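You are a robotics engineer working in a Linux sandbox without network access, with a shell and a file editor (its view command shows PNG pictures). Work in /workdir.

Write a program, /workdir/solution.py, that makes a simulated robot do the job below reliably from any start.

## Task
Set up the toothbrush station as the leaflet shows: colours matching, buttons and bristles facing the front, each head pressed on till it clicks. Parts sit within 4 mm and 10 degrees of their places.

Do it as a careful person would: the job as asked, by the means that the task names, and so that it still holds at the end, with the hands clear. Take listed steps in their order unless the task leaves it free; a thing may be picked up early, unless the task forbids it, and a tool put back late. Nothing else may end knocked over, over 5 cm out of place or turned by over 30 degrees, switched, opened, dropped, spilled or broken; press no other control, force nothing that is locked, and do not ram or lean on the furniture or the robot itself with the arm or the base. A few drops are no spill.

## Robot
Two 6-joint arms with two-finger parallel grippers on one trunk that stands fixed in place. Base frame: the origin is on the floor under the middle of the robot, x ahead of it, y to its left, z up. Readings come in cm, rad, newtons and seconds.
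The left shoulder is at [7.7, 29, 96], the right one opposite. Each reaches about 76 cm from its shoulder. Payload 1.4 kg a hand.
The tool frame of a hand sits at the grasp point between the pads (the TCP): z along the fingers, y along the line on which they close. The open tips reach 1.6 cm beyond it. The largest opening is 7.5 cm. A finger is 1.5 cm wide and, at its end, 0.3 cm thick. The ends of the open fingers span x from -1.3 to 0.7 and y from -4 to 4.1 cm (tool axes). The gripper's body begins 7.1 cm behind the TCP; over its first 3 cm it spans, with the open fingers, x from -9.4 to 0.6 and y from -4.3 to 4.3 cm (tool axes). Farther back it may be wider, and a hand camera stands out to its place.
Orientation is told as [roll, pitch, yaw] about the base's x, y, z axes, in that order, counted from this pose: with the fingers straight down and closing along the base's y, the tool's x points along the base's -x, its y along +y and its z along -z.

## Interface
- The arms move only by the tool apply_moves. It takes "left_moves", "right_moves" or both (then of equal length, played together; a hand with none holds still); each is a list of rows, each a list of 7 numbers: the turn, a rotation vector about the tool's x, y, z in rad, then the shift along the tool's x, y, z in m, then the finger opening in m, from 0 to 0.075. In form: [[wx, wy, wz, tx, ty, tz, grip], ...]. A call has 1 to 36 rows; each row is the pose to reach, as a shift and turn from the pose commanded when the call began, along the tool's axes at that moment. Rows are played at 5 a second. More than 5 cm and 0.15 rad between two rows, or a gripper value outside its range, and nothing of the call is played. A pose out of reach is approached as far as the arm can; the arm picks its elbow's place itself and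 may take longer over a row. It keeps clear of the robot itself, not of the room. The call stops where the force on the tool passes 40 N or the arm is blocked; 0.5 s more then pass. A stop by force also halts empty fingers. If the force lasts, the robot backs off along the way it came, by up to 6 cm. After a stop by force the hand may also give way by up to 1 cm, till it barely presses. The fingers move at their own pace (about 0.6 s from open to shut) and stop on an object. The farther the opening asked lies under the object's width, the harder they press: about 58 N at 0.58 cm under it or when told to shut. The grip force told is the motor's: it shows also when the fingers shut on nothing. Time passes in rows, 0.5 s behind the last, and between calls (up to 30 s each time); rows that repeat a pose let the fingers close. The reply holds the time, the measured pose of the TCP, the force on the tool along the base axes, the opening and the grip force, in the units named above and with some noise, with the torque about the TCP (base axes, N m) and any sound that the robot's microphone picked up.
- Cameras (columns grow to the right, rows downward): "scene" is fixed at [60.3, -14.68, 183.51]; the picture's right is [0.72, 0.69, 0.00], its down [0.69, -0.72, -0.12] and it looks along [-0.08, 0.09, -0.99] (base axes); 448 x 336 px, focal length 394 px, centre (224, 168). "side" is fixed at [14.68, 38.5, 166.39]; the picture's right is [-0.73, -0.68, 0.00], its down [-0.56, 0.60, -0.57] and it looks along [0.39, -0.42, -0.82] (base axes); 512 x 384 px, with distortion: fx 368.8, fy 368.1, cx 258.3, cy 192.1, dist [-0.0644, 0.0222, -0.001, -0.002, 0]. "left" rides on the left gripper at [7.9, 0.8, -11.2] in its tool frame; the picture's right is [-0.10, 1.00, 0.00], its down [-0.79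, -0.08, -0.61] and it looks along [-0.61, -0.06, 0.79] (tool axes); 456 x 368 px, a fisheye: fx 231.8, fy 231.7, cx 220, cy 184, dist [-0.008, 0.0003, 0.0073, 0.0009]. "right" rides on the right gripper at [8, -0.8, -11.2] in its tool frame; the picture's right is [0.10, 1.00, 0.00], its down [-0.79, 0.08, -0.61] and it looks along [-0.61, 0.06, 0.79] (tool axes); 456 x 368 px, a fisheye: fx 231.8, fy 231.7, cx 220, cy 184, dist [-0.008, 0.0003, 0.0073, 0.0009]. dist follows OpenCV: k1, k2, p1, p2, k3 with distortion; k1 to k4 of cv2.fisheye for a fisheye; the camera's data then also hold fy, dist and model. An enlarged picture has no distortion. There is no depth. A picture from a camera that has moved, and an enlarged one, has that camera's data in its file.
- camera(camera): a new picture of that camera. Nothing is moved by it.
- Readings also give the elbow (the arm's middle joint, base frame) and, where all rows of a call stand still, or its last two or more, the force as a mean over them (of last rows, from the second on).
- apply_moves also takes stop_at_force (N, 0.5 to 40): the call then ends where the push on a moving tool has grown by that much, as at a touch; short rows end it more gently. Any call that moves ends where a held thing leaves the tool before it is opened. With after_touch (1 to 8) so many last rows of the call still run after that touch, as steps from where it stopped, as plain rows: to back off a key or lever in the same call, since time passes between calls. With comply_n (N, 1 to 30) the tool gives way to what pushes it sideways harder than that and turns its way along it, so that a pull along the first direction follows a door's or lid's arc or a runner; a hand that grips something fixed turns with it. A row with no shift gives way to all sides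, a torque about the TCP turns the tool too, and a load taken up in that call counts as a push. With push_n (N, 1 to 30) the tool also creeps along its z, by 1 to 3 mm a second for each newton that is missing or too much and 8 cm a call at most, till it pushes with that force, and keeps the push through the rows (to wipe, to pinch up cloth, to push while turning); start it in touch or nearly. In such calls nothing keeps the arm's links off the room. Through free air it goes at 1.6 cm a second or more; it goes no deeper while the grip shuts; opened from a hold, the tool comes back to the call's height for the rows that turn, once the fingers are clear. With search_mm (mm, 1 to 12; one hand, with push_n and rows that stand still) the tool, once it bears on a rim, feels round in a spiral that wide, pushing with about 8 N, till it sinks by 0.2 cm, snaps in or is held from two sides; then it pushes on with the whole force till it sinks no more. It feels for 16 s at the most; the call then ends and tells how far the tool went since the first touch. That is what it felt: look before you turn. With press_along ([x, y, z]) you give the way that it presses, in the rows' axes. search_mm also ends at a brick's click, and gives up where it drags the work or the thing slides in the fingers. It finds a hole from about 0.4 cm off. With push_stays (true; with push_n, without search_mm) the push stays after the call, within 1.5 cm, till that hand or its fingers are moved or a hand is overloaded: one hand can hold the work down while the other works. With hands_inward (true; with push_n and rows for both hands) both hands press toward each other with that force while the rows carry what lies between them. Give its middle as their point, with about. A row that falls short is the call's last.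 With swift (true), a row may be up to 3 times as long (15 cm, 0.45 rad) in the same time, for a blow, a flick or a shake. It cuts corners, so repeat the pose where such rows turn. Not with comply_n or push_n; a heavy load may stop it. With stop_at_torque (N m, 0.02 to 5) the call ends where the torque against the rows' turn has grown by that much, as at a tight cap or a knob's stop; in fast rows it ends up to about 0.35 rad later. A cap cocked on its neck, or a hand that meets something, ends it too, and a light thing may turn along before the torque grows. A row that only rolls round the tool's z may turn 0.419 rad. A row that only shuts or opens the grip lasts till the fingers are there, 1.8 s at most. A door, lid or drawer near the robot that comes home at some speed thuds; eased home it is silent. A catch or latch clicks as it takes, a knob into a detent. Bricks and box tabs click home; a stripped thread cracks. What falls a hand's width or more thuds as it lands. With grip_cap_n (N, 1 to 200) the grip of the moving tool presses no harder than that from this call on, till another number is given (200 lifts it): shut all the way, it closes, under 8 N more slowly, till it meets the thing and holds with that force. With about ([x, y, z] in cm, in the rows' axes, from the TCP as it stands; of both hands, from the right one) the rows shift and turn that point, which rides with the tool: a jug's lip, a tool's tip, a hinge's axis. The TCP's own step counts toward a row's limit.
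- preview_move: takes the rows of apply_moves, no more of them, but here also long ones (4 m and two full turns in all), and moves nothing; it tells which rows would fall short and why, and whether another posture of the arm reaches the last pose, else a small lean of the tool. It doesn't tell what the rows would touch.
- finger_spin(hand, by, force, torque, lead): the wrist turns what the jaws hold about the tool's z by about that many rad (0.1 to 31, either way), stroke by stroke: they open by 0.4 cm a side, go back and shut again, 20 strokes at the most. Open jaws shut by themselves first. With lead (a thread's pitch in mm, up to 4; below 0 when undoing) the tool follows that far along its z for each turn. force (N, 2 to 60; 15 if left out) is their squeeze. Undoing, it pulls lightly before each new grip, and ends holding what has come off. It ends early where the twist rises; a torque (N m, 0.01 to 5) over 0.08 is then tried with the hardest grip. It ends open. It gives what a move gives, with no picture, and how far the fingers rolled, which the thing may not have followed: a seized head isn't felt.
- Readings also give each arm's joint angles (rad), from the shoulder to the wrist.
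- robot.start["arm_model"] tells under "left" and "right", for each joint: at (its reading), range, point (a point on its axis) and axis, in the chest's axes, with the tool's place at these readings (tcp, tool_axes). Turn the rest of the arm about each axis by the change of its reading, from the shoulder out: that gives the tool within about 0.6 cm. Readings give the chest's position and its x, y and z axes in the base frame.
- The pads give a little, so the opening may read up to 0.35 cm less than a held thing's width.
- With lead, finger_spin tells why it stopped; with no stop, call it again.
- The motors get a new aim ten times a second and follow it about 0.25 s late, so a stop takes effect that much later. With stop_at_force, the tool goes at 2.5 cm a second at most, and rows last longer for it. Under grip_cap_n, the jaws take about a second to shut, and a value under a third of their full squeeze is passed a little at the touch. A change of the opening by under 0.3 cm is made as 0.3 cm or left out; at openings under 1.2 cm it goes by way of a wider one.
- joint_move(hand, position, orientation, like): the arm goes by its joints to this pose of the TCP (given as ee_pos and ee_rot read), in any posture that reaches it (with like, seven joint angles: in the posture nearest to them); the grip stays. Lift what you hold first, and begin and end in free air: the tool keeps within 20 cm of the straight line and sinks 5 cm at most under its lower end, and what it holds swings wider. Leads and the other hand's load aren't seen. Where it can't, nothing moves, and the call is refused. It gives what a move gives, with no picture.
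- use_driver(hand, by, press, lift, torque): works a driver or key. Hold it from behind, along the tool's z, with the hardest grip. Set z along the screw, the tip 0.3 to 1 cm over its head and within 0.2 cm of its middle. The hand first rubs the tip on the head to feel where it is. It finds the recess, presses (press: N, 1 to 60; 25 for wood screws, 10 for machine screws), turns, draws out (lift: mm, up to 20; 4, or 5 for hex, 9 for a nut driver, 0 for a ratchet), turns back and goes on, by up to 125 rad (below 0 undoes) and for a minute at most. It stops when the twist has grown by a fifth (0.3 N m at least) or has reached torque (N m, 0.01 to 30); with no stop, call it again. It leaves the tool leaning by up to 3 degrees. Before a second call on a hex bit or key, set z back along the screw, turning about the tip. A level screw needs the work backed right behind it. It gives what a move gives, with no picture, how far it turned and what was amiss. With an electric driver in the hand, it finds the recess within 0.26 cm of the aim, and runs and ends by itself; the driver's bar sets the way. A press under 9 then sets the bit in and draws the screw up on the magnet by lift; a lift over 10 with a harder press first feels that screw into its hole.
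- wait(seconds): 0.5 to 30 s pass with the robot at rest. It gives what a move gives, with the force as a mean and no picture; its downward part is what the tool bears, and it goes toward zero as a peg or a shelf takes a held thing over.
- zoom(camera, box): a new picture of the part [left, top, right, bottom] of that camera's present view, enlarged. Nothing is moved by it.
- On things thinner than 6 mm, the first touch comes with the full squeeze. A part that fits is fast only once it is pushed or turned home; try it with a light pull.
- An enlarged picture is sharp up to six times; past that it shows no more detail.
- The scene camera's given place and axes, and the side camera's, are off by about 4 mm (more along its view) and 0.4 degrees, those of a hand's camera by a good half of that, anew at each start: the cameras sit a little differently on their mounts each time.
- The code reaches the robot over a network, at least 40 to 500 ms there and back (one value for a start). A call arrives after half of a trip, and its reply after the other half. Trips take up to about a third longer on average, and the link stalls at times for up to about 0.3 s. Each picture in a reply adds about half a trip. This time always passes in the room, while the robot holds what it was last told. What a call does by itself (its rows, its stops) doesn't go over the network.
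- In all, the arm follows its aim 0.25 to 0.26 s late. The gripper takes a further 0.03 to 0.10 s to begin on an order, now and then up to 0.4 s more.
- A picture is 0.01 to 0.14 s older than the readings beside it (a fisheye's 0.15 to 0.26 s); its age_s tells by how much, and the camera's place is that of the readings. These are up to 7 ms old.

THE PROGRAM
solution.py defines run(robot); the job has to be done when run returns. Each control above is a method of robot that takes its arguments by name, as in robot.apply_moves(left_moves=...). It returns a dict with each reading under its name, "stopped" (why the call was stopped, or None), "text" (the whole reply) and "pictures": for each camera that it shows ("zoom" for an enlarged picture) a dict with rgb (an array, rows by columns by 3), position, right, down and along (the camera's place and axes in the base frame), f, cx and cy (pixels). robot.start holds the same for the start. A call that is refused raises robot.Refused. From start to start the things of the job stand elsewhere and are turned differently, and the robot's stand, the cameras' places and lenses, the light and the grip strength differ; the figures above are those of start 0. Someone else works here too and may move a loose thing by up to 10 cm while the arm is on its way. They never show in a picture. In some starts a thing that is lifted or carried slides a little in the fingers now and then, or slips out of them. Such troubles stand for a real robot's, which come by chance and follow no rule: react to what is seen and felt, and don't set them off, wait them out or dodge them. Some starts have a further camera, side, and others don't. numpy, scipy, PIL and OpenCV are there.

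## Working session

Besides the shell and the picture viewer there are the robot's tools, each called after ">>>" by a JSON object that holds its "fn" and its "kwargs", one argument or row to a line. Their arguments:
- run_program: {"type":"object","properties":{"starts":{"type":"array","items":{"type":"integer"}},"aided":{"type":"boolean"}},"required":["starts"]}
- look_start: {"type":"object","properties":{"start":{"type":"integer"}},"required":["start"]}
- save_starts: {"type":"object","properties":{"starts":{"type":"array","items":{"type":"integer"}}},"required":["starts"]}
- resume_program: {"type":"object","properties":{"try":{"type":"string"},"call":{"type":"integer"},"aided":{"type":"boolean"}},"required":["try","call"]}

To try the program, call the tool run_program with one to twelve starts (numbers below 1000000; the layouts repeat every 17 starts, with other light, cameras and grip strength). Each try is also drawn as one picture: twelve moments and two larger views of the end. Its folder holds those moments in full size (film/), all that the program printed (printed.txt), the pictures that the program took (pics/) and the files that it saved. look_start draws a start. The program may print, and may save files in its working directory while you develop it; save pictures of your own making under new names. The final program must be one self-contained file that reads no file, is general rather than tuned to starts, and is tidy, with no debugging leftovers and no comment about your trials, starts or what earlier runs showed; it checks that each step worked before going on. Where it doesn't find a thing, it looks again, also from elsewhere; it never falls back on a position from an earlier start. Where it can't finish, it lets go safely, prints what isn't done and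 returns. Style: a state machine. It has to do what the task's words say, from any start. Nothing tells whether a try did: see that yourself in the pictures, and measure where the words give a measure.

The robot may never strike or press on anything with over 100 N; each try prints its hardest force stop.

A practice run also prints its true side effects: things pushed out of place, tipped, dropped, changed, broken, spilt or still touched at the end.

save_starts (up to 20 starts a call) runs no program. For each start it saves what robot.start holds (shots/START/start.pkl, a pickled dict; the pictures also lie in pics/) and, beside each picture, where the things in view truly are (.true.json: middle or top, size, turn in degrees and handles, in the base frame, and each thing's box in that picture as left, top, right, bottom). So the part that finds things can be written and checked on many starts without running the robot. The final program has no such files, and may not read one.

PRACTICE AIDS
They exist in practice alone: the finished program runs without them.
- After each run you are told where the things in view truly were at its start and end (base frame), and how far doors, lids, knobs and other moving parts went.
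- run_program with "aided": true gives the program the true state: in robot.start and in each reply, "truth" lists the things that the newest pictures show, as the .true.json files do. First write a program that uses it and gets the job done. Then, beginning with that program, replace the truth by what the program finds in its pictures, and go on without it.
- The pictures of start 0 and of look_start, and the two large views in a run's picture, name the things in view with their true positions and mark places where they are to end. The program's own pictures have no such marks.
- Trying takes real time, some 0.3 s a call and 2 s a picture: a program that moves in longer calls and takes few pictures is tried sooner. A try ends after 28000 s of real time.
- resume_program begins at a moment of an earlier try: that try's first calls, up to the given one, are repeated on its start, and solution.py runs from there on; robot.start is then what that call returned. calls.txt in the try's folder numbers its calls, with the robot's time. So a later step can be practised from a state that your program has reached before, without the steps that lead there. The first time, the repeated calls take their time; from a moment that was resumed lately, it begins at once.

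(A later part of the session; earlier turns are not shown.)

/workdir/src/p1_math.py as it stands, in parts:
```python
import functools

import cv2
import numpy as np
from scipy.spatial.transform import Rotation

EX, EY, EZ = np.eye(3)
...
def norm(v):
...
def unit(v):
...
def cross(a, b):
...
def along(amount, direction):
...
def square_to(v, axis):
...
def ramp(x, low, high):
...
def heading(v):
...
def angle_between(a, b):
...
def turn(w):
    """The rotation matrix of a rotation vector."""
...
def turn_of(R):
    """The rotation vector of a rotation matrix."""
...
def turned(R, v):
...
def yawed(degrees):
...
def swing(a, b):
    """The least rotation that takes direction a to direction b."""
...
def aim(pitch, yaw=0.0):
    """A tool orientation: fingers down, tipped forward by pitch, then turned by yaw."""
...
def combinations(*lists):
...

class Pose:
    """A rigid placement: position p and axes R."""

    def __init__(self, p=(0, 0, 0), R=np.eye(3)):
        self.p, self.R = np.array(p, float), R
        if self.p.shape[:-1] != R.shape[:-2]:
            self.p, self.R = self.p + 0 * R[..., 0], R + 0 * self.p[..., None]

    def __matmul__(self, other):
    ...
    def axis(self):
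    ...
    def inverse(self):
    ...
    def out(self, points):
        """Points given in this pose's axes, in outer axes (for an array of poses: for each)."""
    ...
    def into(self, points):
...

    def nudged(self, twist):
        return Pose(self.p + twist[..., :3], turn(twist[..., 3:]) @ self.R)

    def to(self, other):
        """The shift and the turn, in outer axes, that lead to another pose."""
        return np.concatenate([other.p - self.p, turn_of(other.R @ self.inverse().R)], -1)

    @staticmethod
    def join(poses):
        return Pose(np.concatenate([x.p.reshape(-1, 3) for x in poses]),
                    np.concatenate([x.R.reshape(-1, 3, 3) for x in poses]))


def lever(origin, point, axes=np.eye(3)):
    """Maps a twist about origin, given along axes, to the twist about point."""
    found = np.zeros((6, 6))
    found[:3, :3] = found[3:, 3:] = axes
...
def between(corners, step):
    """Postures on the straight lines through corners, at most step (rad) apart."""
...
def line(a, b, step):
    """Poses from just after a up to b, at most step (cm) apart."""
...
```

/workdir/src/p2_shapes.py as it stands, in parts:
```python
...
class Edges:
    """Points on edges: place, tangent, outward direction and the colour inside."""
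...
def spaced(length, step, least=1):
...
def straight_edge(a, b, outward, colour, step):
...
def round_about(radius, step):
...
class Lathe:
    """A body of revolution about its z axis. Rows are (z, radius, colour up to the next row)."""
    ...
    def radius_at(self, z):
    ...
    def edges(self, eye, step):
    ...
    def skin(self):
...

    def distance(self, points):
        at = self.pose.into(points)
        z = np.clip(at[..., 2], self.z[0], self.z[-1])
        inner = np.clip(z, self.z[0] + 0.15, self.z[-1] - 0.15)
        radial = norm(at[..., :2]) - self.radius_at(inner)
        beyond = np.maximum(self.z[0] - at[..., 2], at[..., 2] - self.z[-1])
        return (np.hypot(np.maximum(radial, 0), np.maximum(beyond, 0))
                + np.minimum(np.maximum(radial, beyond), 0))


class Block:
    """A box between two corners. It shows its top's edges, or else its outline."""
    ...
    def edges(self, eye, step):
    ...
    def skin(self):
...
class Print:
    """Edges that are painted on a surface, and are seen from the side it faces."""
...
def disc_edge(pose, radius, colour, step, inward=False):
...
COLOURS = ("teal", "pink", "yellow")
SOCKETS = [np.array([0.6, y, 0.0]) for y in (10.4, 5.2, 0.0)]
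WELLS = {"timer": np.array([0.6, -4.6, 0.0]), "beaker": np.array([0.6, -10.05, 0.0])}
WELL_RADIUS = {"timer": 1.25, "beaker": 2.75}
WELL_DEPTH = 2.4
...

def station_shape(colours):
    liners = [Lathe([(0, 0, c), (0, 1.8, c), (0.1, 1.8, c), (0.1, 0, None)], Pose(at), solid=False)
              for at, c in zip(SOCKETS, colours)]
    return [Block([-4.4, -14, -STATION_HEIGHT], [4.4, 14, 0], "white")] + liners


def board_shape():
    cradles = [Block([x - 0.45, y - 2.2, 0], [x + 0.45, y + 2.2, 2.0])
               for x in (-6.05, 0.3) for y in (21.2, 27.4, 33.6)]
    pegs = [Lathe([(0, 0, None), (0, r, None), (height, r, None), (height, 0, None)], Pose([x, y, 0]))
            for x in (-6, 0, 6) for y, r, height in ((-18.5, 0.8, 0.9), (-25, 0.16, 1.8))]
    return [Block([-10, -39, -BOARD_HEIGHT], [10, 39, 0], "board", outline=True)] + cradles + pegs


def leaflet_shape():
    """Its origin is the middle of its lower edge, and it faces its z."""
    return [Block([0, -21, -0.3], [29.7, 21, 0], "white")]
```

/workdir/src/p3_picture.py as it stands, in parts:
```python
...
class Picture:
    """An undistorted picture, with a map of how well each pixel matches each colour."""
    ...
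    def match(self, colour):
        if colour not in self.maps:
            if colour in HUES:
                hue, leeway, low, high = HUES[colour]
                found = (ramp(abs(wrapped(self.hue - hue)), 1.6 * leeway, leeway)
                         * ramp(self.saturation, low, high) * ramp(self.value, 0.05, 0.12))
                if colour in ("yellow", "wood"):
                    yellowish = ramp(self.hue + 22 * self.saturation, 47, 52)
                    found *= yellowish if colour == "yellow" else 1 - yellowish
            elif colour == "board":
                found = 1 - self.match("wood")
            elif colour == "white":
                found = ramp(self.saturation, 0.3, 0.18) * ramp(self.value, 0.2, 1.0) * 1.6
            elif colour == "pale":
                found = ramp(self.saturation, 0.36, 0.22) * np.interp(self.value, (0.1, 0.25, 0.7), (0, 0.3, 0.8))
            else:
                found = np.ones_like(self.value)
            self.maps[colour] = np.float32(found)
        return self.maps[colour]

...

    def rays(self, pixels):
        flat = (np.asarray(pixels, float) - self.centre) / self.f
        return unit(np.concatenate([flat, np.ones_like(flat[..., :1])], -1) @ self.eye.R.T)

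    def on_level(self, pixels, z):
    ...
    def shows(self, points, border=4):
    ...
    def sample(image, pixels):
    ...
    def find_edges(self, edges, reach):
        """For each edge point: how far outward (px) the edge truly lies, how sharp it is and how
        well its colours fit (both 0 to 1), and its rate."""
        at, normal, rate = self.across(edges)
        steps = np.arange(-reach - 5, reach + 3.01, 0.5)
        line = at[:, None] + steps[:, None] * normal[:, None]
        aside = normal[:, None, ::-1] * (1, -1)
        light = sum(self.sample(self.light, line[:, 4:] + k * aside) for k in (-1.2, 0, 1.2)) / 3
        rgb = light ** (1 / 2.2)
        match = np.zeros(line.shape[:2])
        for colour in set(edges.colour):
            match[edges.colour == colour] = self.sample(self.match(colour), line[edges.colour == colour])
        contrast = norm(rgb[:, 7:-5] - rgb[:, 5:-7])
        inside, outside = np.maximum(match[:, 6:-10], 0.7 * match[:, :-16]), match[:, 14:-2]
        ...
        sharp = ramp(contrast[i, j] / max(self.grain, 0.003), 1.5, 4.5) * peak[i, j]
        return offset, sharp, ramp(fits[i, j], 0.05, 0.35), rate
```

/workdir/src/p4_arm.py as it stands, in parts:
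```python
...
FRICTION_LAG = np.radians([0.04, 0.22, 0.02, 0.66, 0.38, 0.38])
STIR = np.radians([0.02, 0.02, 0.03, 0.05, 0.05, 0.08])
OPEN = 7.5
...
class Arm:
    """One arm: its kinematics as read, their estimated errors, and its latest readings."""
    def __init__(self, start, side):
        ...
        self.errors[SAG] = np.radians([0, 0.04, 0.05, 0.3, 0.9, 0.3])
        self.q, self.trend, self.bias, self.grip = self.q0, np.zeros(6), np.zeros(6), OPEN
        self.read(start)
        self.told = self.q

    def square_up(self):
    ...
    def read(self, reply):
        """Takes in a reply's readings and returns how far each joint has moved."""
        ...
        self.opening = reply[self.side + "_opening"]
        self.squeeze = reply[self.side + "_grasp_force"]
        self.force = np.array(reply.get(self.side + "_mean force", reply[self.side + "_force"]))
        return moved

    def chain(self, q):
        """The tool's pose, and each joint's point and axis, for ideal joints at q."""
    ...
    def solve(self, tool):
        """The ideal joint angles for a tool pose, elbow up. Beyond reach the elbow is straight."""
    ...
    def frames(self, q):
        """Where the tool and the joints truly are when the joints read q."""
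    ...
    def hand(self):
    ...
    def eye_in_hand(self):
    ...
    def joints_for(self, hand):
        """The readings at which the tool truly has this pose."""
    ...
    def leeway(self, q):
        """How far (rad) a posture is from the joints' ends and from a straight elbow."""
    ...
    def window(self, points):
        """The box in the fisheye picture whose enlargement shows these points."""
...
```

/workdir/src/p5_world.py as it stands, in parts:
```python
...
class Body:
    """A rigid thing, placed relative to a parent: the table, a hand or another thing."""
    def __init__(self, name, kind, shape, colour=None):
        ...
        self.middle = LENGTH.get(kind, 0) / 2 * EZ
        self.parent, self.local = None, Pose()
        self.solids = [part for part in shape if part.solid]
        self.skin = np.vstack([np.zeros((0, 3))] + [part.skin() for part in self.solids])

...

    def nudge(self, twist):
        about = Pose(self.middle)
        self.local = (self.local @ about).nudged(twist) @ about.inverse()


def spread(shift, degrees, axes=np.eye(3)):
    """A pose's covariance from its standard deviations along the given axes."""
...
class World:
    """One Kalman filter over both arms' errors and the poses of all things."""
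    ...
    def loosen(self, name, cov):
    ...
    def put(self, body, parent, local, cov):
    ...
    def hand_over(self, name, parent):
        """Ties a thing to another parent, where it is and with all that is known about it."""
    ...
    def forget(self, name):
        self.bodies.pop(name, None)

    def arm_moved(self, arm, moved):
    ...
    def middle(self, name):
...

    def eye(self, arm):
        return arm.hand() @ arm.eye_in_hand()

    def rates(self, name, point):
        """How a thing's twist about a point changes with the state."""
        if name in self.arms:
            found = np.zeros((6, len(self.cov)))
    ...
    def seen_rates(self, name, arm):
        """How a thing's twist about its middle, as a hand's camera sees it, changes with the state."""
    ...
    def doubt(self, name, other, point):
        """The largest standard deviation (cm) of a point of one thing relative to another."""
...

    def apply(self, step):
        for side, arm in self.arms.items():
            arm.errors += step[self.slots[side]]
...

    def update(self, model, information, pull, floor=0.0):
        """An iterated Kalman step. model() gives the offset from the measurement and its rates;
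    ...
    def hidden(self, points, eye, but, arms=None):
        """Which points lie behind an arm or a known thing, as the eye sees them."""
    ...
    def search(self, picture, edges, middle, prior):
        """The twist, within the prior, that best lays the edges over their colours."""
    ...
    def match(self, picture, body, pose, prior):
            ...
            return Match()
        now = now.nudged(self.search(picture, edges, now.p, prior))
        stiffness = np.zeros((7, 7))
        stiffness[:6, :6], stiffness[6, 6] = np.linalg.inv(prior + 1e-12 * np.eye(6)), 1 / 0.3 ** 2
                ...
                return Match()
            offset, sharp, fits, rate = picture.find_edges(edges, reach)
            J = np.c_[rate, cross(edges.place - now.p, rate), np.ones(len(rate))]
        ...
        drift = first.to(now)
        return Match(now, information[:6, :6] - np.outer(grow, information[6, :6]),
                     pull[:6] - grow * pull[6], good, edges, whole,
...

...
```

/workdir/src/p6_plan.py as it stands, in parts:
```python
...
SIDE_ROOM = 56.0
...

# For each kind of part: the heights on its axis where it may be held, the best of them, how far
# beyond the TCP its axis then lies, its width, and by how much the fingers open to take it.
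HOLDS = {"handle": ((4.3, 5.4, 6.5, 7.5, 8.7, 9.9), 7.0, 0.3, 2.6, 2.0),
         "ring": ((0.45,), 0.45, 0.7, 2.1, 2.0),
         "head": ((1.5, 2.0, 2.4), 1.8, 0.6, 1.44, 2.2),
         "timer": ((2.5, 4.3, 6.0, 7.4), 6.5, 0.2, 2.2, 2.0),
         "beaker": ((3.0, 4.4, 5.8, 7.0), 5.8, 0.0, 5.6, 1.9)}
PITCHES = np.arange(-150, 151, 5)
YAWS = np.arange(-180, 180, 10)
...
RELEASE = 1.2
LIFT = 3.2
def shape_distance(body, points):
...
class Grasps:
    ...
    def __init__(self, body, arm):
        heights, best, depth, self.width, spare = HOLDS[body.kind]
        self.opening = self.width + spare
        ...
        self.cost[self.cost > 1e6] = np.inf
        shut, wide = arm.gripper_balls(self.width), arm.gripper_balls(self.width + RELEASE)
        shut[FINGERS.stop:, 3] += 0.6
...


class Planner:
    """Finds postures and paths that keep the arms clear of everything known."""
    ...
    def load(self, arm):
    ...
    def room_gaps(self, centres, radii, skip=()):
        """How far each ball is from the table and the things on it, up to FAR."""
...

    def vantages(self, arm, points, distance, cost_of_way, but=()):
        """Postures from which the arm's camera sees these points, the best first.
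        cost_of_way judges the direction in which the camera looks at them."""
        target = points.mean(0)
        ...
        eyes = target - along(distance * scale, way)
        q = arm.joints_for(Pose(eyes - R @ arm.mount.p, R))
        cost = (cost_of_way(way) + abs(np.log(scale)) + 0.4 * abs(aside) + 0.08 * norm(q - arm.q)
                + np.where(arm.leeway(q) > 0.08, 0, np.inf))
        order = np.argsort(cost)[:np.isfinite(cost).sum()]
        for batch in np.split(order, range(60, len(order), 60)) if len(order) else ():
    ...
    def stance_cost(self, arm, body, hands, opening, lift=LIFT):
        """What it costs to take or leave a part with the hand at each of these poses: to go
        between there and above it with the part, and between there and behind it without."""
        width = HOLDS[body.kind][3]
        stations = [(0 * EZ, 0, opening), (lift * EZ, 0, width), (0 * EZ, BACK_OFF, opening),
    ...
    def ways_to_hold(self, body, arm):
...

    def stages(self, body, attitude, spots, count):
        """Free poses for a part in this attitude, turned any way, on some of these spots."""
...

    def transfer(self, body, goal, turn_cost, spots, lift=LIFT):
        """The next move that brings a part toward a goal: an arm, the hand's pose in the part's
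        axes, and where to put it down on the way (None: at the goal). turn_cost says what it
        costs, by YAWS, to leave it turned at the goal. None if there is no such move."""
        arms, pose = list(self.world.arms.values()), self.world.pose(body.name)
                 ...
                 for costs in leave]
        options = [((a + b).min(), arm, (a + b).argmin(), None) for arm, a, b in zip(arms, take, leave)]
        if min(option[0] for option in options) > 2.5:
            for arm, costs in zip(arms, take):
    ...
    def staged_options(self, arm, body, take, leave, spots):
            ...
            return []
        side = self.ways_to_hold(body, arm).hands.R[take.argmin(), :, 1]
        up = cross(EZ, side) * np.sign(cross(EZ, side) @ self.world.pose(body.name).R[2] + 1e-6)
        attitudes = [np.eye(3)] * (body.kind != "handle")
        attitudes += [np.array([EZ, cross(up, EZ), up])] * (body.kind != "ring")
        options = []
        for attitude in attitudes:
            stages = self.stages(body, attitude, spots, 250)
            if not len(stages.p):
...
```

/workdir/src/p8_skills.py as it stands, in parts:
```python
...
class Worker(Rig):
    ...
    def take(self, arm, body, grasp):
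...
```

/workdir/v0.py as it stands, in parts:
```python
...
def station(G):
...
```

```bash
cd /workdir && python3 - <<'EOF'
s=open('src/p2_shapes.py').read()
a=s.index('WELL_RADIUS'); b=s.index('def station_shape')
s=s[:a]+'''WELL_DEPTH = 2.0
STATION_HEIGHT, BOARD_HEIGHT, BOARD_HALF = 3.0, 1.2, (10, 39)
SHOULDER, COLLAR_TOP, SHAFT_TIP = 13.5, 14.3, 16.3
LENGTH = {"handle": SHAFT_TIP, "ring": 0.8, "head": 7.2, "timer": 8.6, "beaker": 8.8}
WIDTH = {"handle": 2.6, "ring": 2.04, "head": 1.44, "timer": 2.2, "beaker": 5.6}
FACED = ("handle", "head")
FRONT = swing(EZ, -EX)


def handle_shape(c):
    def panel(step):
        corners = [(-1.23, y, z) for y, z in ((-.65, 4.22), (.65, 4.22), (.65, 10.04), (-.65, 10.04))]
        sides = [straight_edge(a, b, inward, c, step) for a, b, inward in
                 zip(corners, corners[1:] + corners[:1], (EZ, -EY, -EZ, EY))]
        button = disc_edge(Pose([-1.32, 0, 8.82], FRONT), 0.46, "white", step / 2, inward=True)
        return Edges.join(sides + [button])
    return [Lathe([(0, 0, c), (0, 1.17, c), (0.13, 1.3, c), (10.6, 1.3, c), (13.4, 1.06, c),
                   (SHOULDER, 0.96, c), (SHOULDER, 0.6, "pale"), (14.2, 0.6, "pale"),
                   (COLLAR_TOP, 0.5, "pale"), (COLLAR_TOP, 0.195, "any"), (SHAFT_TIP, 0.195, "any"),
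                   (SHAFT_TIP, 0, None)]), Print(panel, -EX),
            Block([-1.45, -0.3, 8.4], [-1.2, 0.3, 9.3])]


def ring_shape(c):
    return [Lathe([(0, 0, c), (0, 0.9, c), (0.12, 1.02, c), (0.68, 1.02, c), (0.8, 0.9, c), (0.8, 0, None)])]


def head_shape(c):
    def tuft(step):
        return disc_edge(Pose([-1.12, 0, 6.53], FRONT), 0.39, "tuft", step / 2)
    return [Lathe([(0, 0, c), (0, 0.72, c), (2.1, 0.72, c), (5.4, 0.28, c), (6.1, 0.28, None), (6.1, 0, None)]),
            Lathe([(-0.33, 0, c), (-0.33, 0.51, c), (-0.18, 0.66, c), (0.2, 0.66, None), (0.2, 0.6, c),
                   (1.12, 0.6, None), (1.12, 0, None)], Pose([0, 0, 6.53], FRONT)),
            Print(tuft, -EX)]


def timer_shape(c):
    return [Lathe([(0, 0, c), (0, 1.0, c), (0.1, 1.1, c), (1.2, 1.1, c), (1.2, 1.0, None),
                   (7.4, 1.0, c), (7.4, 1.1, c), (8.5, 1.1, c), (8.6, 1.0, c), (8.6, 0, None)])]


def beaker_shape(c):
    def mouth(step):
        return disc_edge(Pose([0, 0, 8.76]), 2.56, "any", step, inward=True)
    return [Lathe([(0, 0, c), (0, 2.5, c), (0.1, 2.6, c), (8.72, 2.8, c), (8.8, 2.72, c), (8.8, 0, None)]),
            Print(mouth, EZ)]


'''+s[b:]
s=s.replace("((-18.5, 0.8, 0.9), (-25, 0.16, 1.8))","((-18.5, 0.8, 0.9), (-25, 0.22, 1.8))")
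a=s.index('def leaflet_shape')
s=s[:a]+'''def leaflet_shape():
    """The leaflet leans back. Its origin is the middle of its lower edge, and it faces its z."""
    return [Block([0, -21.5, -8], [29.7, 21.5, 0.3])]


PART_SHAPES = {"handle": handle_shape, "ring": ring_shape, "head": head_shape,
               "timer": timer_shape, "beaker": beaker_shape}
LEAFLET_LEAN = turn(np.radians(-63) * EY)
'''
s=s.replace('''    def distance(self, points):
        at = self.pose.into(points)
''','''    def probes(self, colour):
        """Points within its stretches of this colour, and points just outside it."""
        around = round_about(0, 1)[0][::2]
        inner, outer = [], [(self.z[0] - 0.7) * EZ, (self.z[-1] + 0.7) * EZ] * 2
        for low, high, own in zip(self.z, self.z[1:], self.colours):
            for z in low + spaced(high - low, 1.2) * (high - low) if own == colour and high - low > 0.4 else ():
                around = around @ yawed(36)
                inner += list(0.7 * self.radius_at(z) * around + z * EZ)
                outer += list((self.radius_at(z) + 0.8) * around + z * EZ)
        return self.pose.out(inner), self.pose.out(outer)

    def distance(self, points):
        at = self.pose.into(points)
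''',1)
open('src/p2_shapes.py','w').write(s)

s=open('src/p1_math.py').read()
s=s.replace('''class Pose:''','''def star(centre, radius):
    return centre + radius * np.vstack([np.eye(3), -np.eye(3)])


class Pose:''',1)
s=s.replace("import functools\n","import enum\nimport functools\nimport itertools\n",1).replace("from scipy.spatial","from scipy import ndimage\nfrom scipy.spatial",1)
open('src/p1_math.py','w').write(s)

s=open('src/p3_picture.py').read()
s=s.replace('''            else:
                found = np.ones_like(self.value)
''','''            elif colour == "cream":
                warmth = (self.rgb[..., 0] - self.rgb[..., 1]) / (self.value + 0.02)
                found = ramp(self.saturation, 0.26, 0.16) * ramp(warmth, -0.05, -0.02) * ramp(self.value, 0.15, 0.25)
            else:
                found = np.ones_like(self.value)
''')
s=s.replace('''        """For each edge point: how far outward (px) the edge truly lies, how sharp it is and how
        well its colours fit (both 0 to 1), and its rate."""''','''        """For each edge point: how far outward (px) the edge truly lies, how sharp it is and how
        well its colours fit (both 0 to 1), whether its colour lies on both sides, and its rate."""''')
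s=s.replace("        return offset, sharp, ramp(fits[i, j], 0.05, 0.35), rate","""        blended = (match[:, np.abs(np.arange(match.shape[1]) - 2 * reach - 10) <= 5].min(1) > 0.6) & ~plain
        return offset, sharp, ramp(fits[i, j], 0.05, 0.35), blended, rate""")
open('src/p3_picture.py','w').write(s)

s=open('src/p5_world.py').read()
s=s.replace('''        self.parent, self.local = None, Pose()
''','''        self.parent, self.local, self.sure = None, Pose(), False
''')
s=s.replace('''    def nudge(self, twist):
''','''    def flip(self):
        return Pose(2 * self.middle, turn(np.pi * EX))

    def lookalikes(self):
        """Changes of its pose that leave its outline much the same."""
        spins = [Pose(R=yawed(a)) for a in (range(0, 360, 45) if self.kind in FACED else [0])]
        return spins + [self.flip() @ spin for spin in spins if not self.sure and self.kind in FACED + ("beaker",)]

    def nudge(self, twist):
''',1)
s=s.replace('''        self.bodies.pop(name, None)
''','''        for child in [body for body in self.bodies.values() if body.parent == name]:
            self.forget(child.name)
        self.bodies.pop(name, None)
''')
s=s.replace('''    def eye(self, arm):
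        return arm.hand() @ arm.eye_in_hand()
''','''    def eye(self, arm):
        return arm.hand() @ arm.eye_in_hand()

    def parts(self):
        return [body for body in self.bodies.values() if body.kind in LENGTH]
''')
s=s.replace('''    def apply(self, step):
''','''    def turn_doubt(self, name):
        """The standard deviations (degrees) of a thing's turn about its own axes."""
        A = self.pose(name).R.T @ self.rates(name, self.middle(name))[3:]
        return np.degrees(np.sqrt(np.diag(A @ self.cov @ A.T)))

    def apply(self, step):
''',1)
s=s.replace('''        now = now.nudged(self.search(picture, edges, now.p, prior))
''','''        variances, axes = np.linalg.eigh(prior[3:, 3:])
        shrink = np.eye(6)
        shrink[3:, 3:] = axes * np.minimum(1, 0.4 / np.sqrt(variances)) @ axes.T
        prior = shrink @ prior @ shrink.T
        now = now.nudged(self.search(picture, edges, now.p, prior))
''')
s=s.replace("offset, sharp, fits, rate = picture.find_edges(edges, reach)","offset, sharp, fits, blended, rate = picture.find_edges(edges, reach)")
a=s.index("        return Match(now, information")
s=s[:a]+'''        return Match(now, information[:6, :6] - np.outer(grow, information[6, :6]), pull[:6] - grow * pull[6],
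                     edges[good | ~blended], good[good | ~blended], whole, np.sqrt(drift @ stiffness[:6, :6] @ drift))

    def floor(self, arm, name):
        """The covariance that is left when a thing has been seen well."""
        way = self.middle(name) - self.eye(arm).p
        floor = spread(0.008 + 0.0003 * norm(way), 0.3 if self.bodies[name].kind in LENGTH else 0.06)
        floor[:3, :3] += 0.002 ** 2 * np.outer(way, way)
        return floor

    def measure(self, picture, arm, name, jump=None):
        """Refines a known thing from a picture; the match tells whether it was there. If it fits
        badly, it is also sought as far off as jump, a covariance in its parent's axes, allows."""
        body, pose, picture.eye = self.bodies[name], self.pose(name), self.eye(arm)
        A = self.seen_rates(name, arm)
        prior = A @ self.cov @ A.T + self.floor(arm, name)
        found = self.match(picture, body, pose, prior)
        vague = not body.sure or (body.kind in FACED and self.turn_doubt(name)[2] > 15)
        if jump is None and vague and body.kind in LENGTH:
            return found
        if jump is not None and (found.quality < 0.85 or vague):
            axes = lever(pose.p, pose.p, self.pose(body.parent).R)
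            changes = [Pose()] * 2 if body.parent in self.arms and not vague else [Pose()] + body.lookalikes()
            others = [self.match(picture, body, pose @ change, prior + axes @ jump @ axes.T) for change in changes]
            best = int(np.argmax([other.merit - 1e6 * (not other.ok) for other in others]))
            if others[best].ok and others[best].merit > found.merit + (1 if vague else 4 + 0.1 * len(found.edges)):
                found, body.local = others[best], body.local @ changes[best]
                self.loosen(name, jump)
        if found.ok:
            self.absorb(picture, arm, name, found)
        return found

    def absorb(self, picture, arm, name, found):
        seen, about = picture.eye.inverse() @ found.middle, Pose(self.bodies[name].middle)

        def model():
            return (self.eye(arm) @ seen).to(self.pose(name) @ about), self.seen_rates(name, arm)
        self.update(model, found.information, found.pull, self.floor(arm, name))
        picture.eye = self.eye(arm)


class Match:
    """How a thing's edges fitted a picture."""

    def __init__(self, middle=None, information=None, pull=None, edges=(), good=(), whole=1, surprise=0.0):
        self.middle, self.information, self.pull = middle, information, pull
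        self.edges, self.good, self.surprise = edges, good, surprise
        count = int(np.sum(good))
        self.quality, self.merit = count / max(len(edges), 1), 2 * count - len(edges)
        self.ok = count >= 12 and self.quality >= 0.58 and surprise < 7
        self.clear = self.ok and count >= 24 and self.quality >= 0.68
        self.absent = len(edges) >= max(25, 0.3 * whole) and self.quality < 0.35
'''
open('src/p5_world.py','w').write(s)

s=open('src/p6_plan.py').read()
a=s.index('# For each kind of part'); b=s.index('PITCHES =')
s=s[:a]+'''# For each kind of part: the heights on its axis where it may be held, the best of them, how far
# beyond the TCP its axis then lies, and by how much the fingers open to take it.
HOLDS = {"handle": ((4.3, 5.4, 6.5, 7.5, 8.7, 9.9), 7.0, 0.3, 2.0),
         "ring": ((0.5,), 0.5, 1.0, 2.0),
         "head": ((1.5, 2.0, 2.4), 1.8, 0.6, 2.2),
         "timer": ((2.5, 4.3, 6.0, 7.4), 6.5, 0.2, 2.0),
         "beaker": ((3.0, 4.4, 5.8, 7.0), 5.8, 0.0, 1.9)}
'''+s[b:]
a=s.index('        heights, best, depth, self.width'); b=s.index('        shut, wide =')
s=s[:a]+'''        heights, best, depth, spare = HOLDS[body.kind]
        self.width, self.opening = WIDTH[body.kind], WIDTH[body.kind] + spare
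        style, height, pitch, yaw = combinations(range(3), heights, PITCHES, YAWS)
        R, cos, sin = aim(pitch, yaw), np.cos(np.radians(pitch)), np.sin(np.radians(pitch))
        # Style 0 holds it deep in the pads. The others use the very tips, which then stay clear
        # of what it rests on: 1 if it lies, 2 if it is a ring that stands.
        overlap = min(0.8, self.width / 2 - 0.32)
        depth = np.choose(style, [depth, 1.6 + (np.maximum(0.9 * cos, -0.7 * cos) - overlap)
                                  / np.maximum(abs(sin), 0.1), 1.25])
        height = np.where(style == 2, 0.18 + 0.35 * cos + np.maximum(0.7 * sin, -0.9 * sin), height)
        self.hands = Pose(along(height, EZ) - along(depth, R[..., 2]), R)
        fits = np.choose(style, [True, (abs(sin) > 0.7) & (self.width < 3), (cos > 0.4) & (body.kind == "ring")])
        self.cost = np.where(fits, (0.15 * (height - best)) ** 2 + ramp(abs(pitch), 55, 150)
                             + 0.1 * (pitch < 0) + 0.4 * (style > 0), np.inf)
'''+s[b:]
s=s.replace("width = HOLDS[body.kind][3]","width = WIDTH[body.kind]")
s=s.replace('''    def vantages(self, arm, points, distance, cost_of_way, but=()):
        """Postures from which the arm's camera sees these points, the best first.
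        cost_of_way judges the direction in which the camera looks at them."""''','''    def vantages(self, arm, points, distance, cost_of_way, but, lowest):
        """Postures from which the arm's camera sees these points, the best first, with the hand
        and its camera above the height lowest. cost_of_way judges the way the camera looks."""''')
s=s.replace('''        q = arm.joints_for(Pose(eyes - R @ arm.mount.p, R))
        cost = (cost_of_way(way) + abs(np.log(scale)) + 0.4 * abs(aside) + 0.08 * norm(q - arm.q)
                + np.where(arm.leeway(q) > 0.08, 0, np.inf))
''','''        hands = Pose(eyes - R @ arm.mount.p, R)
        q = arm.joints_for(hands)
        allowed = (arm.leeway(q) > 0.08) & (np.minimum(eyes[:, 2], hands.p[:, 2]) > lowest)
        cost = np.where(allowed, cost_of_way(way) + abs(np.log(scale)) + 0.4 * abs(aside)
                        + 0.08 * norm(q - arm.q), np.inf)
''')
s=s.replace('''    def transfer(self, body, goal, turn_cost, spots, lift=LIFT):
        """The next move that brings a part toward a goal: an arm, the hand's pose in the part's
        axes, and where to put it down on the way (None: at the goal). turn_cost says what it
        costs, by YAWS, to leave it turned at the goal. None if there is no such move."""''','''    def transfer(self, body, goal, turn_cost, spots, lift, aside=False):
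        """The next move that brings a part toward a goal: an arm, the hand's pose in the part's
        axes, and where to put it down on the way (None: at the goal, unless it is to go aside).
        turn_cost says what it costs, by YAWS, to leave it turned at the goal. None if there is
        no such move."""''')
s=s.replace('''        options = [((a + b).min(), arm, (a + b).argmin(), None) for arm, a, b in zip(arms, take, leave)]
''','''        options = [(np.inf if aside else (a + b).min(), arm, (a + b).argmin(), None)
                   for arm, a, b in zip(arms, take, leave)]
''')
s=s.replace('''        side = self.ways_to_hold(body, arm).hands.R[take.argmin(), :, 1]
        up = cross(EZ, side) * np.sign(cross(EZ, side) @ self.world.pose(body.name).R[2] + 1e-6)
        attitudes = [np.eye(3)] * (body.kind != "handle")
        attitudes += [np.array([EZ, cross(up, EZ), up])] * (body.kind != "ring")
        options = []
        for attitude in attitudes:
''','''        options = []
        for attitude in self.attitudes(body, self.ways_to_hold(body, arm).hands[take.argmin()]):
''')
s=s.replace('''    def stages(self, body, attitude''','''    @staticmethod
    def attitudes(body, grasp):
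        """The ways a part may be put down from a grasp: standing, and lying under the hand."""
        side = unit(cross(EZ, grasp.R[:, 1]))
        up = -side * np.sign(side @ grasp.axis + 1e-6)
        return ([np.eye(3)] * (body.kind != "handle")
                + [np.array([EZ, cross(up, EZ), up])] * (body.kind != "ring"))

    def stages(self, body, attitude''',1)
s+='''
    def resting_place(self, arm, body, spots):
        """A free pose in which the arm can put down the part that it holds, or None."""
        grasp = body.local.inverse()
        stages = Pose.join([self.stages(body, attitude, spots, 300) for attitude in self.attitudes(body, grasp)])
        cost = self.stance_cost(arm, body, stages @ grasp, WIDTH[body.kind] + RELEASE)
        cost += 0.02 * norm(stages.p - arm.hand().p) + (stages.axis[:, 2] < 0.5)
        return stages[cost.argmin()] if np.isfinite(cost).any() else None
'''
open('src/p6_plan.py','w').write(s)
EOF
cat > src/p7_rig.py <<'EOF'

# ----------------------------------------------------------------------- rig

# How far a thing may be from where it is thought to be: in the fingers, and elsewhere.
SLIP = spread([0.5, 0.03, 0.5], [2, 8, 2])
SHIFT = spread(0.5, 7)


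class Setback(Exception):
    """A step has not gone as planned."""


class Rig:
    """The robot's two arms and cameras, with the world as it is known."""

    def __init__(self, robot):
        self.robot = robot
        self.arms = {side: Arm(robot.start, side) for side in ("left", "right")}
        self.world = World(self.arms)
        self.planner = Planner(self.world)

    # ---- moving

    def send(self, arm, rows, **how):
        rows = np.c_[turn_of(rows.R), rows.p / 100, np.full(len(rows.p), arm.grip / 100)]
        try:
            reply = self.robot.apply_moves(**{arm.side + "_moves": rows.round(6).tolist()}, **how)
        except self.robot.Refused as refusal:
            raise Setback("a move of the %s arm was refused: %s" % (arm.side, refusal)) from None
        self.world.arm_moved(arm, arm.read(reply))
        if reply["stopped"]:
            arm.anchor()
            raise Setback(reply["stopped"])
        return reply

    def play(self, arm, postures, free=True, **how):
        """Moves through joint postures, one a row, leading each joint by its friction's lag.
        What a free move falls short by is made up for in the next ones."""
        aims, before = [], arm.q
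        for step in np.diff(np.vstack([arm.q, postures]), axis=0):
            arm.trend = np.clip(arm.trend + step / STIR, -1, 1)
            aims.append(arm.trend * FRICTION_LAG + arm.bias)
        aims = postures + np.array(aims)
        reply = self.send(arm, arm.chain(arm.told)[0].inverse() @ arm.chain(aims)[0], **how)
        arm.told, short = aims[-1], postures[-1] - arm.q
        if free and abs(short).max() > 0.08:
            arm.anchor()
            raise Setback("the %s arm did not get where it was sent" % arm.side)
        if free:
            arm.bias += short * (0.4 + 0.5 * ramp(norm(arm.q - before), 0.05, 0.5))
        return reply

    def stay(self, arm, rows=2, **how):
        return self.send(arm, Pose(np.zeros((rows, 3))), **how)

    def set_grip(self, arm, opening, force=200):
        arm.grip = opening
        self.stay(arm, grip_cap_n=force)

    def follow(self, arm, corners, pace=3.5, **how):
        """Goes by straight lines in joint space through postures, at up to pace cm a row."""
        path = between(np.vstack([arm.q, corners]), 0.02)
        tools = arm.chain(path)[0]
        steps = tools[:-1].to(tools[1:])
        size = np.maximum(norm(steps[:, :3]) / pace, norm(steps[:, 3:]) / min(0.11, 0.04 * pace))
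        way = np.r_[0, np.cumsum(size + 1e-9)]
        count = int(way[-1]) + 2
        marks = np.r_[(np.arange(1, count) - 0.5) / (count - 1), 1, 1] * way[-1]
        postures = np.array([np.interp(marks, way, joint) for joint in path.T]).T
        for rows in np.array_split(postures, len(postures) // 34 + 1):
            self.play(arm, rows, **how)

    def glide(self, arm, hand, pace=1.0, **how):
        """Moves the hand on a straight line to a pose."""
        self.follow(arm, arm.joints_for(line(arm.hand(), hand, 1.0)), pace, **how)

    def settle(self, arm, hand, within, tries):
        """Closes the gap that friction leaves between the hand and a pose."""
        for _ in range(tries):
            miss = arm.hand().to(hand)
            if norm(miss[:3]) < within and norm(miss[3:]) < within / 8:
                break
            self.play(arm, np.tile(arm.joints_for(hand), (2, 1)))

    def travel(self, arm, q, grip=None):
        """Goes to a posture by a clear path, with the other arm out of the way if need be."""
        opening = max(arm.opening, grip or 0)
        route = self.planner.route(arm, q, opening)
        other = self.planner.other(arm)
        if route is None and norm(other.q - self.parking(other)) > 0.1:
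            way = self.planner.route(other, self.parking(other), other.opening)
            if way is not None:
                self.follow(other, way)
                route = self.planner.route(arm, q, opening)
        if route is None:
            raise Setback("there is no clear path for the %s arm" % arm.side)
        load, arm.grip = self.planner.load(arm), arm.grip if grip is None else grip
        self.follow(arm, route, 2.5 if load else 3.5)
        if load:
            self.world.loosen(load.name, spread([0.06, 0.01, 0.06], [0.2, 0.8, 0.2]))

    @staticmethod
    def parking(arm):
        return arm.solve(Pose([28, arm.sign * 42, 105], aim(20, arm.sign * 25)))

    def park(self, arm):
        if norm(arm.q - self.parking(arm)) > 0.1:
            self.travel(arm, self.parking(arm))

    # ---- looking

    def view(self, arm, points, distance, cost_of_way, but=(), lowest=0.0):
        """Brings a camera to where it sees these points. False if there is no such place."""
        for q in itertools.islice(self.planner.vantages(arm, points, distance, cost_of_way, but, lowest), 4):
            route = self.planner.route(arm, q, arm.opening)
            if route is not None:
                self.follow(arm, route)
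                return True
        return False

    def look(self, arm, points):
        """An enlarged picture of these points from a hand's camera."""
        data = self.robot.zoom(camera=arm.side, box=arm.window(points))["pictures"]["zoom"]
        picture = Picture(data, arm.gains)
        q = arm.solve(picture.eye @ arm.mount.inverse())
        self.world.arm_moved(arm, q - arm.q)
        arm.q, picture.eye = q, self.world.eye(arm)
        return picture

    def see(self, arm, names, margin=1.0, points=None):
        """Pictures some things, or these points of them, and measures them. Returns their matches."""
        world = self.world
        if points is None:
            points = np.vstack([world.pose(name).out(world.bodies[name].skin) for name in names])
        margin += min(2.5 * world.doubt(names[0], arm.side, points.mean(0)), 3)
        return self.measure(arm, self.look(arm, star(points[:, None], margin).reshape(-1, 3)), names)

    def measure(self, arm, picture, names):
        """Refines all that a picture shows. A part that is missing from it is no longer sure."""
        world, matches = self.world, {}
        bodies = [world.bodies["station"], world.bodies["board"]]
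        for body in bodies + sorted(world.parts(), key=lambda part: part.name not in names):
            jump = None if body.name not in names else SLIP if body.parent in self.arms else SHIFT
            matches[body.name] = world.measure(picture, arm, body.name, jump)
            if matches[body.name].absent and body.kind in LENGTH and body.parent not in self.arms:
                body.sure = False
        return [matches[name] for name in names]
EOF
python3 - <<'EOF'
s=open('/workdir/src/p4_arm.py').read()
s=s.replace('''        self.q, self.trend, self.bias, self.grip = self.q0, np.zeros(6), np.zeros(6), OPEN
        self.read(start)
        self.told = self.q
''','''        self.q, self.grip = self.q0, OPEN
        self.read(start)
        self.anchor()

    def anchor(self):
        """Notes that the command lies where the arm is, as at the start and after a stop."""
        self.told, self.trend, self.bias = self.q, np.zeros(6), np.zeros(6)
''')
s=s.replace('''        self.squeeze = reply[self.side + "_grasp_force"]
''','')
open('/workdir/src/p4_arm.py','w').write(s)
EOF
rm src/p8_skills.py
cat > src/p8_scout.py <<'EOF'

# ------------------------------------------------------------------ scouting

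# Views that take in the table: the point looked at (from the station, y toward the arm's own
# side) and the way the camera looks.
ROUND = [((0, 8), (0.6, -0.3, -0.7)), ((0, 24), (0.3, 0.1, -0.9)), ((0, 16), (0.4, -0.7, -0.6)),
         ((-12, 22), (0.2, -0.3, -0.9)), ((6, 24), (0.8, 0.2, -0.6))]
HEADROOM = 12.0
VOXEL = 0.6


class Scout(Rig):
    """Finds the station, the board, the leaflet and the parts."""

    def __init__(self, robot):
        super().__init__(robot)
        self.album, self.spots, self.mirages = [], None, {}
        self.rng = np.random.default_rng(0)
        lowest = min(arm.hand().p[2] for arm in self.arms.values())
        self.world.put(Body("table", "table", []), None, Pose((lowest - 15) * EZ), spread(0, 0))

    def level(self):
        return self.world.pose("table").p[2]

    def field(self, arm):
        """Points that span the useful part of a hand camera's view."""
        return self.world.eye(arm).out(np.transpose(combinations((-20, 20), (-20, 5), (15,))))

    # ---- the station

    def station_guesses(self, picture):
        """Poses and socket colours of the station: wherever three coloured rims lie in a row."""
        blobs = [[cv2.minAreaRect(outline)[:2] + (colour,) for outline in cv2.findContours(
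            np.uint8(picture.match(colour) > 0.5), cv2.RETR_EXTERNAL, cv2.CHAIN_APPROX_NONE)[0]
            if len(outline) >= 20] for colour in COLOURS]
        eye = picture.eye.p
        for triple in itertools.product(*blobs):
            pixels, sizes, colours = zip(*triple)
            at = picture.on_level(pixels, eye[2] - 1)
            order = np.argsort(-at[:, 1])
            at = eye + (at[order] - eye) * norm(SOCKETS[0] - SOCKETS[2]) / max(norm(at[order[0]] - at[order[2]]), 1e-6)
            widths = np.max(sizes, 1)[order] * picture.eye.into(at)[:, 2] / picture.f
            if norm(at[1] - at.mean(0)) < 0.5 and (abs(widths - 3.8) < 1.3).all():
                R = yawed(heading(at[0] - at[2]) - 90)
                yield Pose(at.mean(0) - R @ SOCKETS[1], R), [colours[k] for k in order]

    def sight_station(self, arm, picture):
        """Measures the station where it is expected, or else wherever the picture shows it."""
        world = self.world
        known = "station" in world.bodies
        if known and world.doubt("station", arm.side, world.middle("station")) < 0.8:
            if self.measure(arm, picture, ["station"])[0].ok:
                return True
        guesses = [(Body("station", "station", station_shape(colours), colours), pose)
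                   for pose, colours in self.station_guesses(picture)][:6]
        former = world.bodies.pop("station") if known and not world.parts() else None
        matches = [world.match(picture, body, pose, spread(0.6, 4)) for body, pose in guesses]
        if former:
            world.bodies["station"] = former
        good = [k for k, match in enumerate(matches) if match.clear]
        if not good:
            return False
        best = max(good, key=lambda k: matches[k].merit)
        if not known:
            self.set_up(*guesses[best])
        elif norm(matches[best].middle.p - world.middle("station")) > 1 + 4 * world.doubt(
                "station", arm.side, world.middle("station")):
            world.loosen("station", spread([8, 8, 0], [0, 0, 20]))
        world.absorb(picture, arm, "station", matches[best])
        self.measure(arm, picture, ["board"])
        return True

    def set_up(self, station, pose):
        """Begins the world with the station, and the board and the table under it."""
        world, rise = self.world, (STATION_HEIGHT + BOARD_HEIGHT) * EZ
        world.put(world.bodies["table"], None, Pose(pose.p * EZ - rise), spread([0, 0, 4], 0.03))
        world.put(station, "table", Pose(square_to(pose.p, EZ) + rise, pose.R),
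                  spread([5, 5, 0.02], [0.05, 0.05, 8]))
        world.put(Body("board", "board", board_shape()), "station", Pose(-STATION_HEIGHT * EZ),
                  spread([1.5, 1.5, 0.01], [0.02, 0.02, 3]))
        world.hand_over("board", "table")
        station.sure = world.bodies["board"].sure = True

    def find_station(self):
        """Looks over the table from high up, from one place after another, for the station."""
        for pitch, yaw, y in ((22, -10, 14), (40, -25, 22), (8, 0, 8), (30, 20, 12)):
            for arm in self.arms.values():
                self.park(self.planner.other(arm))
                self.travel(arm, arm.solve(Pose([36, arm.sign * y, 104], aim(pitch, arm.sign * yaw))))
                if self.sight_station(arm, self.look(arm, self.field(arm))):
                    return True
        return False

    # ---- pictures of the table

    def photograph(self, arm, target, way, distance=32):
        """Adds a wide and a narrow picture of a place, taken looking this way, to the album."""
        other, way = self.planner.other(arm), unit(way)
        self.park(other)
        if self.view(arm, star(target, 1), distance, lambda ways: 3 * norm(ways - way), list(self.world.bodies),
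                     self.level() + HEADROOM):
            for points in (self.field(arm), star(target, 15)):
                picture = self.look(arm, points)
                self.sight_station(arm, picture)
                picture.arm, picture.q = arm, arm.q
                picture.open = self.uncovered(picture, self.arms.values(), list(self.world.bodies))
                self.album.append(picture)

    def go_round(self, jitter=0.0):
        """Fills the album with views of the whole table."""
        self.album = []
        for arm in self.arms.values():
            for (x, y), way in ROUND:
                target = self.world.pose("station").out([x, arm.sign * y, -STATION_HEIGHT])
                self.photograph(arm, target + self.rng.normal(size=3) * (25, 25, 0) * jitter,
                                np.multiply(way, (1, arm.sign, 1)) + self.rng.normal(size=3) * jitter)

    def go_about(self, place):
        """Fills the album with views of one place."""
        self.album = []
        place = np.r_[place[:2], self.level()]
        for arm in sorted(self.arms.values(), key=lambda arm: arm.sign * place[1]):
            for way in ((0.3, -0.6, -0.8), (0.6, 0.3, -0.8)):
                self.photograph(arm, place, np.multiply(way, (1, arm.sign, 1)))

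    def uncovered(self, picture, arms, but):
        """A mask of the pixels in which neither these arms nor known things hide the table."""
        u, v = np.meshgrid(*[(np.arange(76) + 0.5) * size / 76 - 0.5 for size in picture.size])
        way = picture.rays(np.c_[u.ravel(), v.ravel()])
        ends = picture.eye.p + along((picture.eye.p[2] - self.level()) / np.maximum(-way[:, 2], 0.2), way)
        covered = self.world.hidden(ends, picture.eye.p, but, arms).reshape(u.shape)
        return cv2.resize(np.float32(~ndimage.binary_dilation(covered)), tuple(picture.size))

    def likeness(self, colour):
        """A function that tells how well points have this colour wherever the album shows them."""
        layers = []
        for picture in self.album:
            picture.eye = picture.arm.frames(picture.q)[0] @ picture.arm.eye_in_hand()
            shown = picture.open * self.uncovered(picture, [], ["station", "board"])
            shown[[0, -1]] = shown[:, [0, -1]] = 0
            weight = shown * np.float32(np.sqrt(picture.f / 300))
            layers.append((picture, np.dstack([weight * picture.match(colour), weight])))

        def judge(points):
            flat = points.reshape(-1, 3)
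            rows = np.float32(np.pad(flat, ((0, -len(flat) % 500), (0, 0)))).reshape(-1, 500, 3)
            total = sum(picture.sample(layer, picture.quick_pixels(rows)) for picture, layer in layers)
            return (total[..., 0] / (total[..., 1] + 0.5)).ravel()[:len(flat)].reshape(points.shape[:-1])
        return judge

    # ---- the room

    def map_table(self):
        """Finds the leaflet, and the spots where a part can be put down."""
        world, wood, board = self.world, self.likeness("wood"), self.world.pose("board")
        x, y, yaw = combinations(np.arange(11, 36, 0.7), np.arange(-35, 36, 1.0), np.arange(-30, 31, 2.0))
        tried = board @ Pose(np.c_[x, y, 0 * x - BOARD_HEIGHT], yawed(yaw))
        before = [(-0.8, y, 0) for y in range(-20, 21, 8)] + [(1.5, y, 0) for y in (-22.5, 22.5)]
        behind = [(0.8, y, 0) for y in range(-20, 21, 8)] + [(1.5, y, 0) for y in (-20, 20)]
        score = wood(tried.out(before)).mean(1) - wood(tried.out(behind)).mean(1)
        if score.max() > 0.4:
            pose = world.pose("table").inverse() @ tried[score.argmax()] @ Pose(R=LEAFLET_LEAN)
            world.put(Body("leaflet", "leaflet", leaflet_shape()), "table", pose, spread(0, 0))
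        x, y = np.meshgrid(np.arange(-40, 15, 1.5), np.arange(-60, 61, 1.5))
        on_board = (abs(x) < BOARD_HALF[0]) & (abs(y) < BOARD_HALF[1])
        by_board = (abs(x) < BOARD_HALF[0] + 2) & (abs(y) < BOARD_HALF[1] + 2)
        points = board.out(np.dstack([x, y, np.where(on_board, 0, -BOARD_HEIGHT)]))
        firm = ndimage.binary_fill_holes(by_board | (wood(points) > 0.3))
        self.spots = board.into(points[ndimage.binary_erosion(firm, np.ones((11, 11))) | on_board])

    def free_spots(self):
        return self.world.pose("board").out(self.spots)

    # ---- parts

    def spot(self, body):
        """Puts a part where the album shows it best, as a guess. False if it shows it nowhere."""
        world, judge = self.world, self.likeness("cream" if body.colour == "pale" else body.colour)
        grid = np.stack(np.meshgrid(np.arange(17, 85, VOXEL), np.arange(-SIDE_ROOM, SIDE_ROOM, VOXEL),
                                    self.level() + np.arange(0.5, 8, 0.9), indexing="ij"), -1)
        filled, span = judge(grid), int((WIDTH[body.kind] + 4) / VOXEL)
        lumps = np.maximum(filled - ndimage.uniform_filter(filled, (span, span, 1)) - 0.15, 0).ravel() ** 3
        if lumps.sum() == 0:
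            return False
        seeds = grid.reshape(-1, 3)[self.rng.choice(len(lumps), 12000, p=lumps / lumps.sum())]
        inner, outer = (np.vstack(points) - body.middle for points in
                        zip(*[part.probes(body.colour) for part in body.shape if isinstance(part, Lathe)]))
        outer = outer[shape_distance(body, outer + body.middle) > 0.5]
        tilt = self.rng.choice([0, 0, 90, 90, 90, np.nan], len(seeds))
        leaning = np.isnan(tilt)
        tilt[leaning] = self.rng.uniform(0, 180, leaning.sum())
        angles = np.c_[self.rng.uniform(0, 360, len(seeds)), tilt, self.rng.uniform(0, 360, len(seeds))]
        state = np.c_[seeds - turned(self.attitude(angles), inner[self.rng.integers(len(inner), size=len(seeds))]),
                      angles, leaning]
        for count, shift in ((400, 0.6), (200, 0.4), (100, 0.25), (50, 0.15), (1, 0)):
            poses = Pose(state[:, :3], self.attitude(state[:, 3:6]))
            inside = poses.out(inner)
            score = judge(inside).mean(1) - 0.8 * judge(poses.out(outer)).mean(1) - 0.03 * state[:, 6]
            score -= 0.2 * ramp(inside[..., 2].min(1) - self.level(), 5.5, 7)
            score -= (self.planner.room_gaps(inside[:, ::3], 0, ["board"]) < -0.3).mean(1)
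            for mirage in self.mirages.get(body.name, ()):
                score -= 0.3 * (norm(poses.p - mirage) < 2)
            best = np.argsort(-score)[:count]
            state = np.repeat(state[best], 12, 0)
            steps = self.rng.normal(size=state.shape) * shift * (1, 1, 1, 12, 12, 40, 0)
            steps[::12], steps[:, 4] = 0, steps[:, 4] * state[:, 6]
            state += steps
        if score.max() < 0.18:
            return False
        pose = self.right_way_up(body, poses[best[0]] @ Pose(-body.middle))
        cov = spread(0.3, 0) + spread(0, [8 if state[0, 6] else 3, 3, 3], yawed(state[0, 3] + 90))
        cov += spread(0, [0, 0, 60 * (body.kind in FACED)], pose.R)
        body.sure = False
        world.put(body, "table", world.pose("table").inverse() @ pose, cov)
        return True

    @staticmethod
    def attitude(angles):
        """Rotations from (bearing, tilt, spin about the own axis), in degrees."""
        return yawed(angles[:, 0]) @ turn(along(np.radians(angles[:, 1]), EY)) @ yawed(angles[:, 2])

    def right_way_up(self, body, pose):
        """Of a part with two like ends, the top is the upper one; or, if it lies, the one away from the board."""
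        away = np.sign(self.world.pose("board").into(pose.out(body.middle))[0]) * self.world.pose("board").R[:, 0]
        alike = body.kind in ("ring", "timer")
        return pose @ body.flip() if alike and pose.axis @ (EZ + 0.5 * away) < 0 else pose

    def examine(self, name, views=3):
        """Looks at a part closely, from several sides if need be. It is sure once it was seen
        clearly, and is known well enough to be taken or judged. Returns whether it was there."""
        world, body = self.world, self.world.bodies[name]
        arms = sorted(self.arms.values(), key=lambda arm: -arm.sign * world.middle(name)[1])
        ways, seen, missed = [], 0, 0
        for arm in [arms[0]] + ([arms[0], arms[1]] * views)[:views - 1]:
            pose = world.pose(name)
            face = pose.R[:, 0] if body.kind in FACED else unit(EX - EZ)

            def cost_of_way(way):
                return (3 * (way[:, 2] + 0.7) ** 2 - 0.5 * way @ face + (way @ pose.axis) ** 2
                        + sum(3 * ramp(angle_between(way, old), 60, 0) for old in ways))
            self.park(self.planner.other(arm))
            if not self.view(arm, pose.out(body.skin[::7]), 22, cost_of_way, [name, body.parent, "station", "board"],
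                             self.level() + HEADROOM):
                continue
            ways.append(world.middle(name) - world.eye(arm).p)
            match, = self.see(arm, [name], 2.5)
            seen, missed = seen + match.clear, missed + match.absent
            if missed or (seen and self.known(body)):
                break
        body.sure = seen > 0 and not missed
        return body.sure

    def known(self, body):
        doubts = self.world.turn_doubt(body.name)
        return (self.world.doubt(body.name, "station", self.world.middle(body.name)) < 0.12
                and doubts[:2].max() < 3 and (body.kind not in FACED or doubts[2] < 3))
EOF
python3 - <<'EOF'
s=open('/workdir/src/p3_picture.py').read()
s=s.replace('''    def rays(self, pixels):''','''    def quick_pixels(self, points):
        """As project, for a large float32 array of rows by columns by 3."""
        at = cv2.transform(points, np.c_[self.eye.R.T, -self.eye.p @ self.eye.R])
        return at[..., :2] * (np.float32(self.f) / np.maximum(at[..., 2:], np.float32(0.5))) + np.float32(self.centre)

    def rays(self, pixels):''',1)
open('/workdir/src/p3_picture.py','w').write(s)
EOF
```

```text
(no output)
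```

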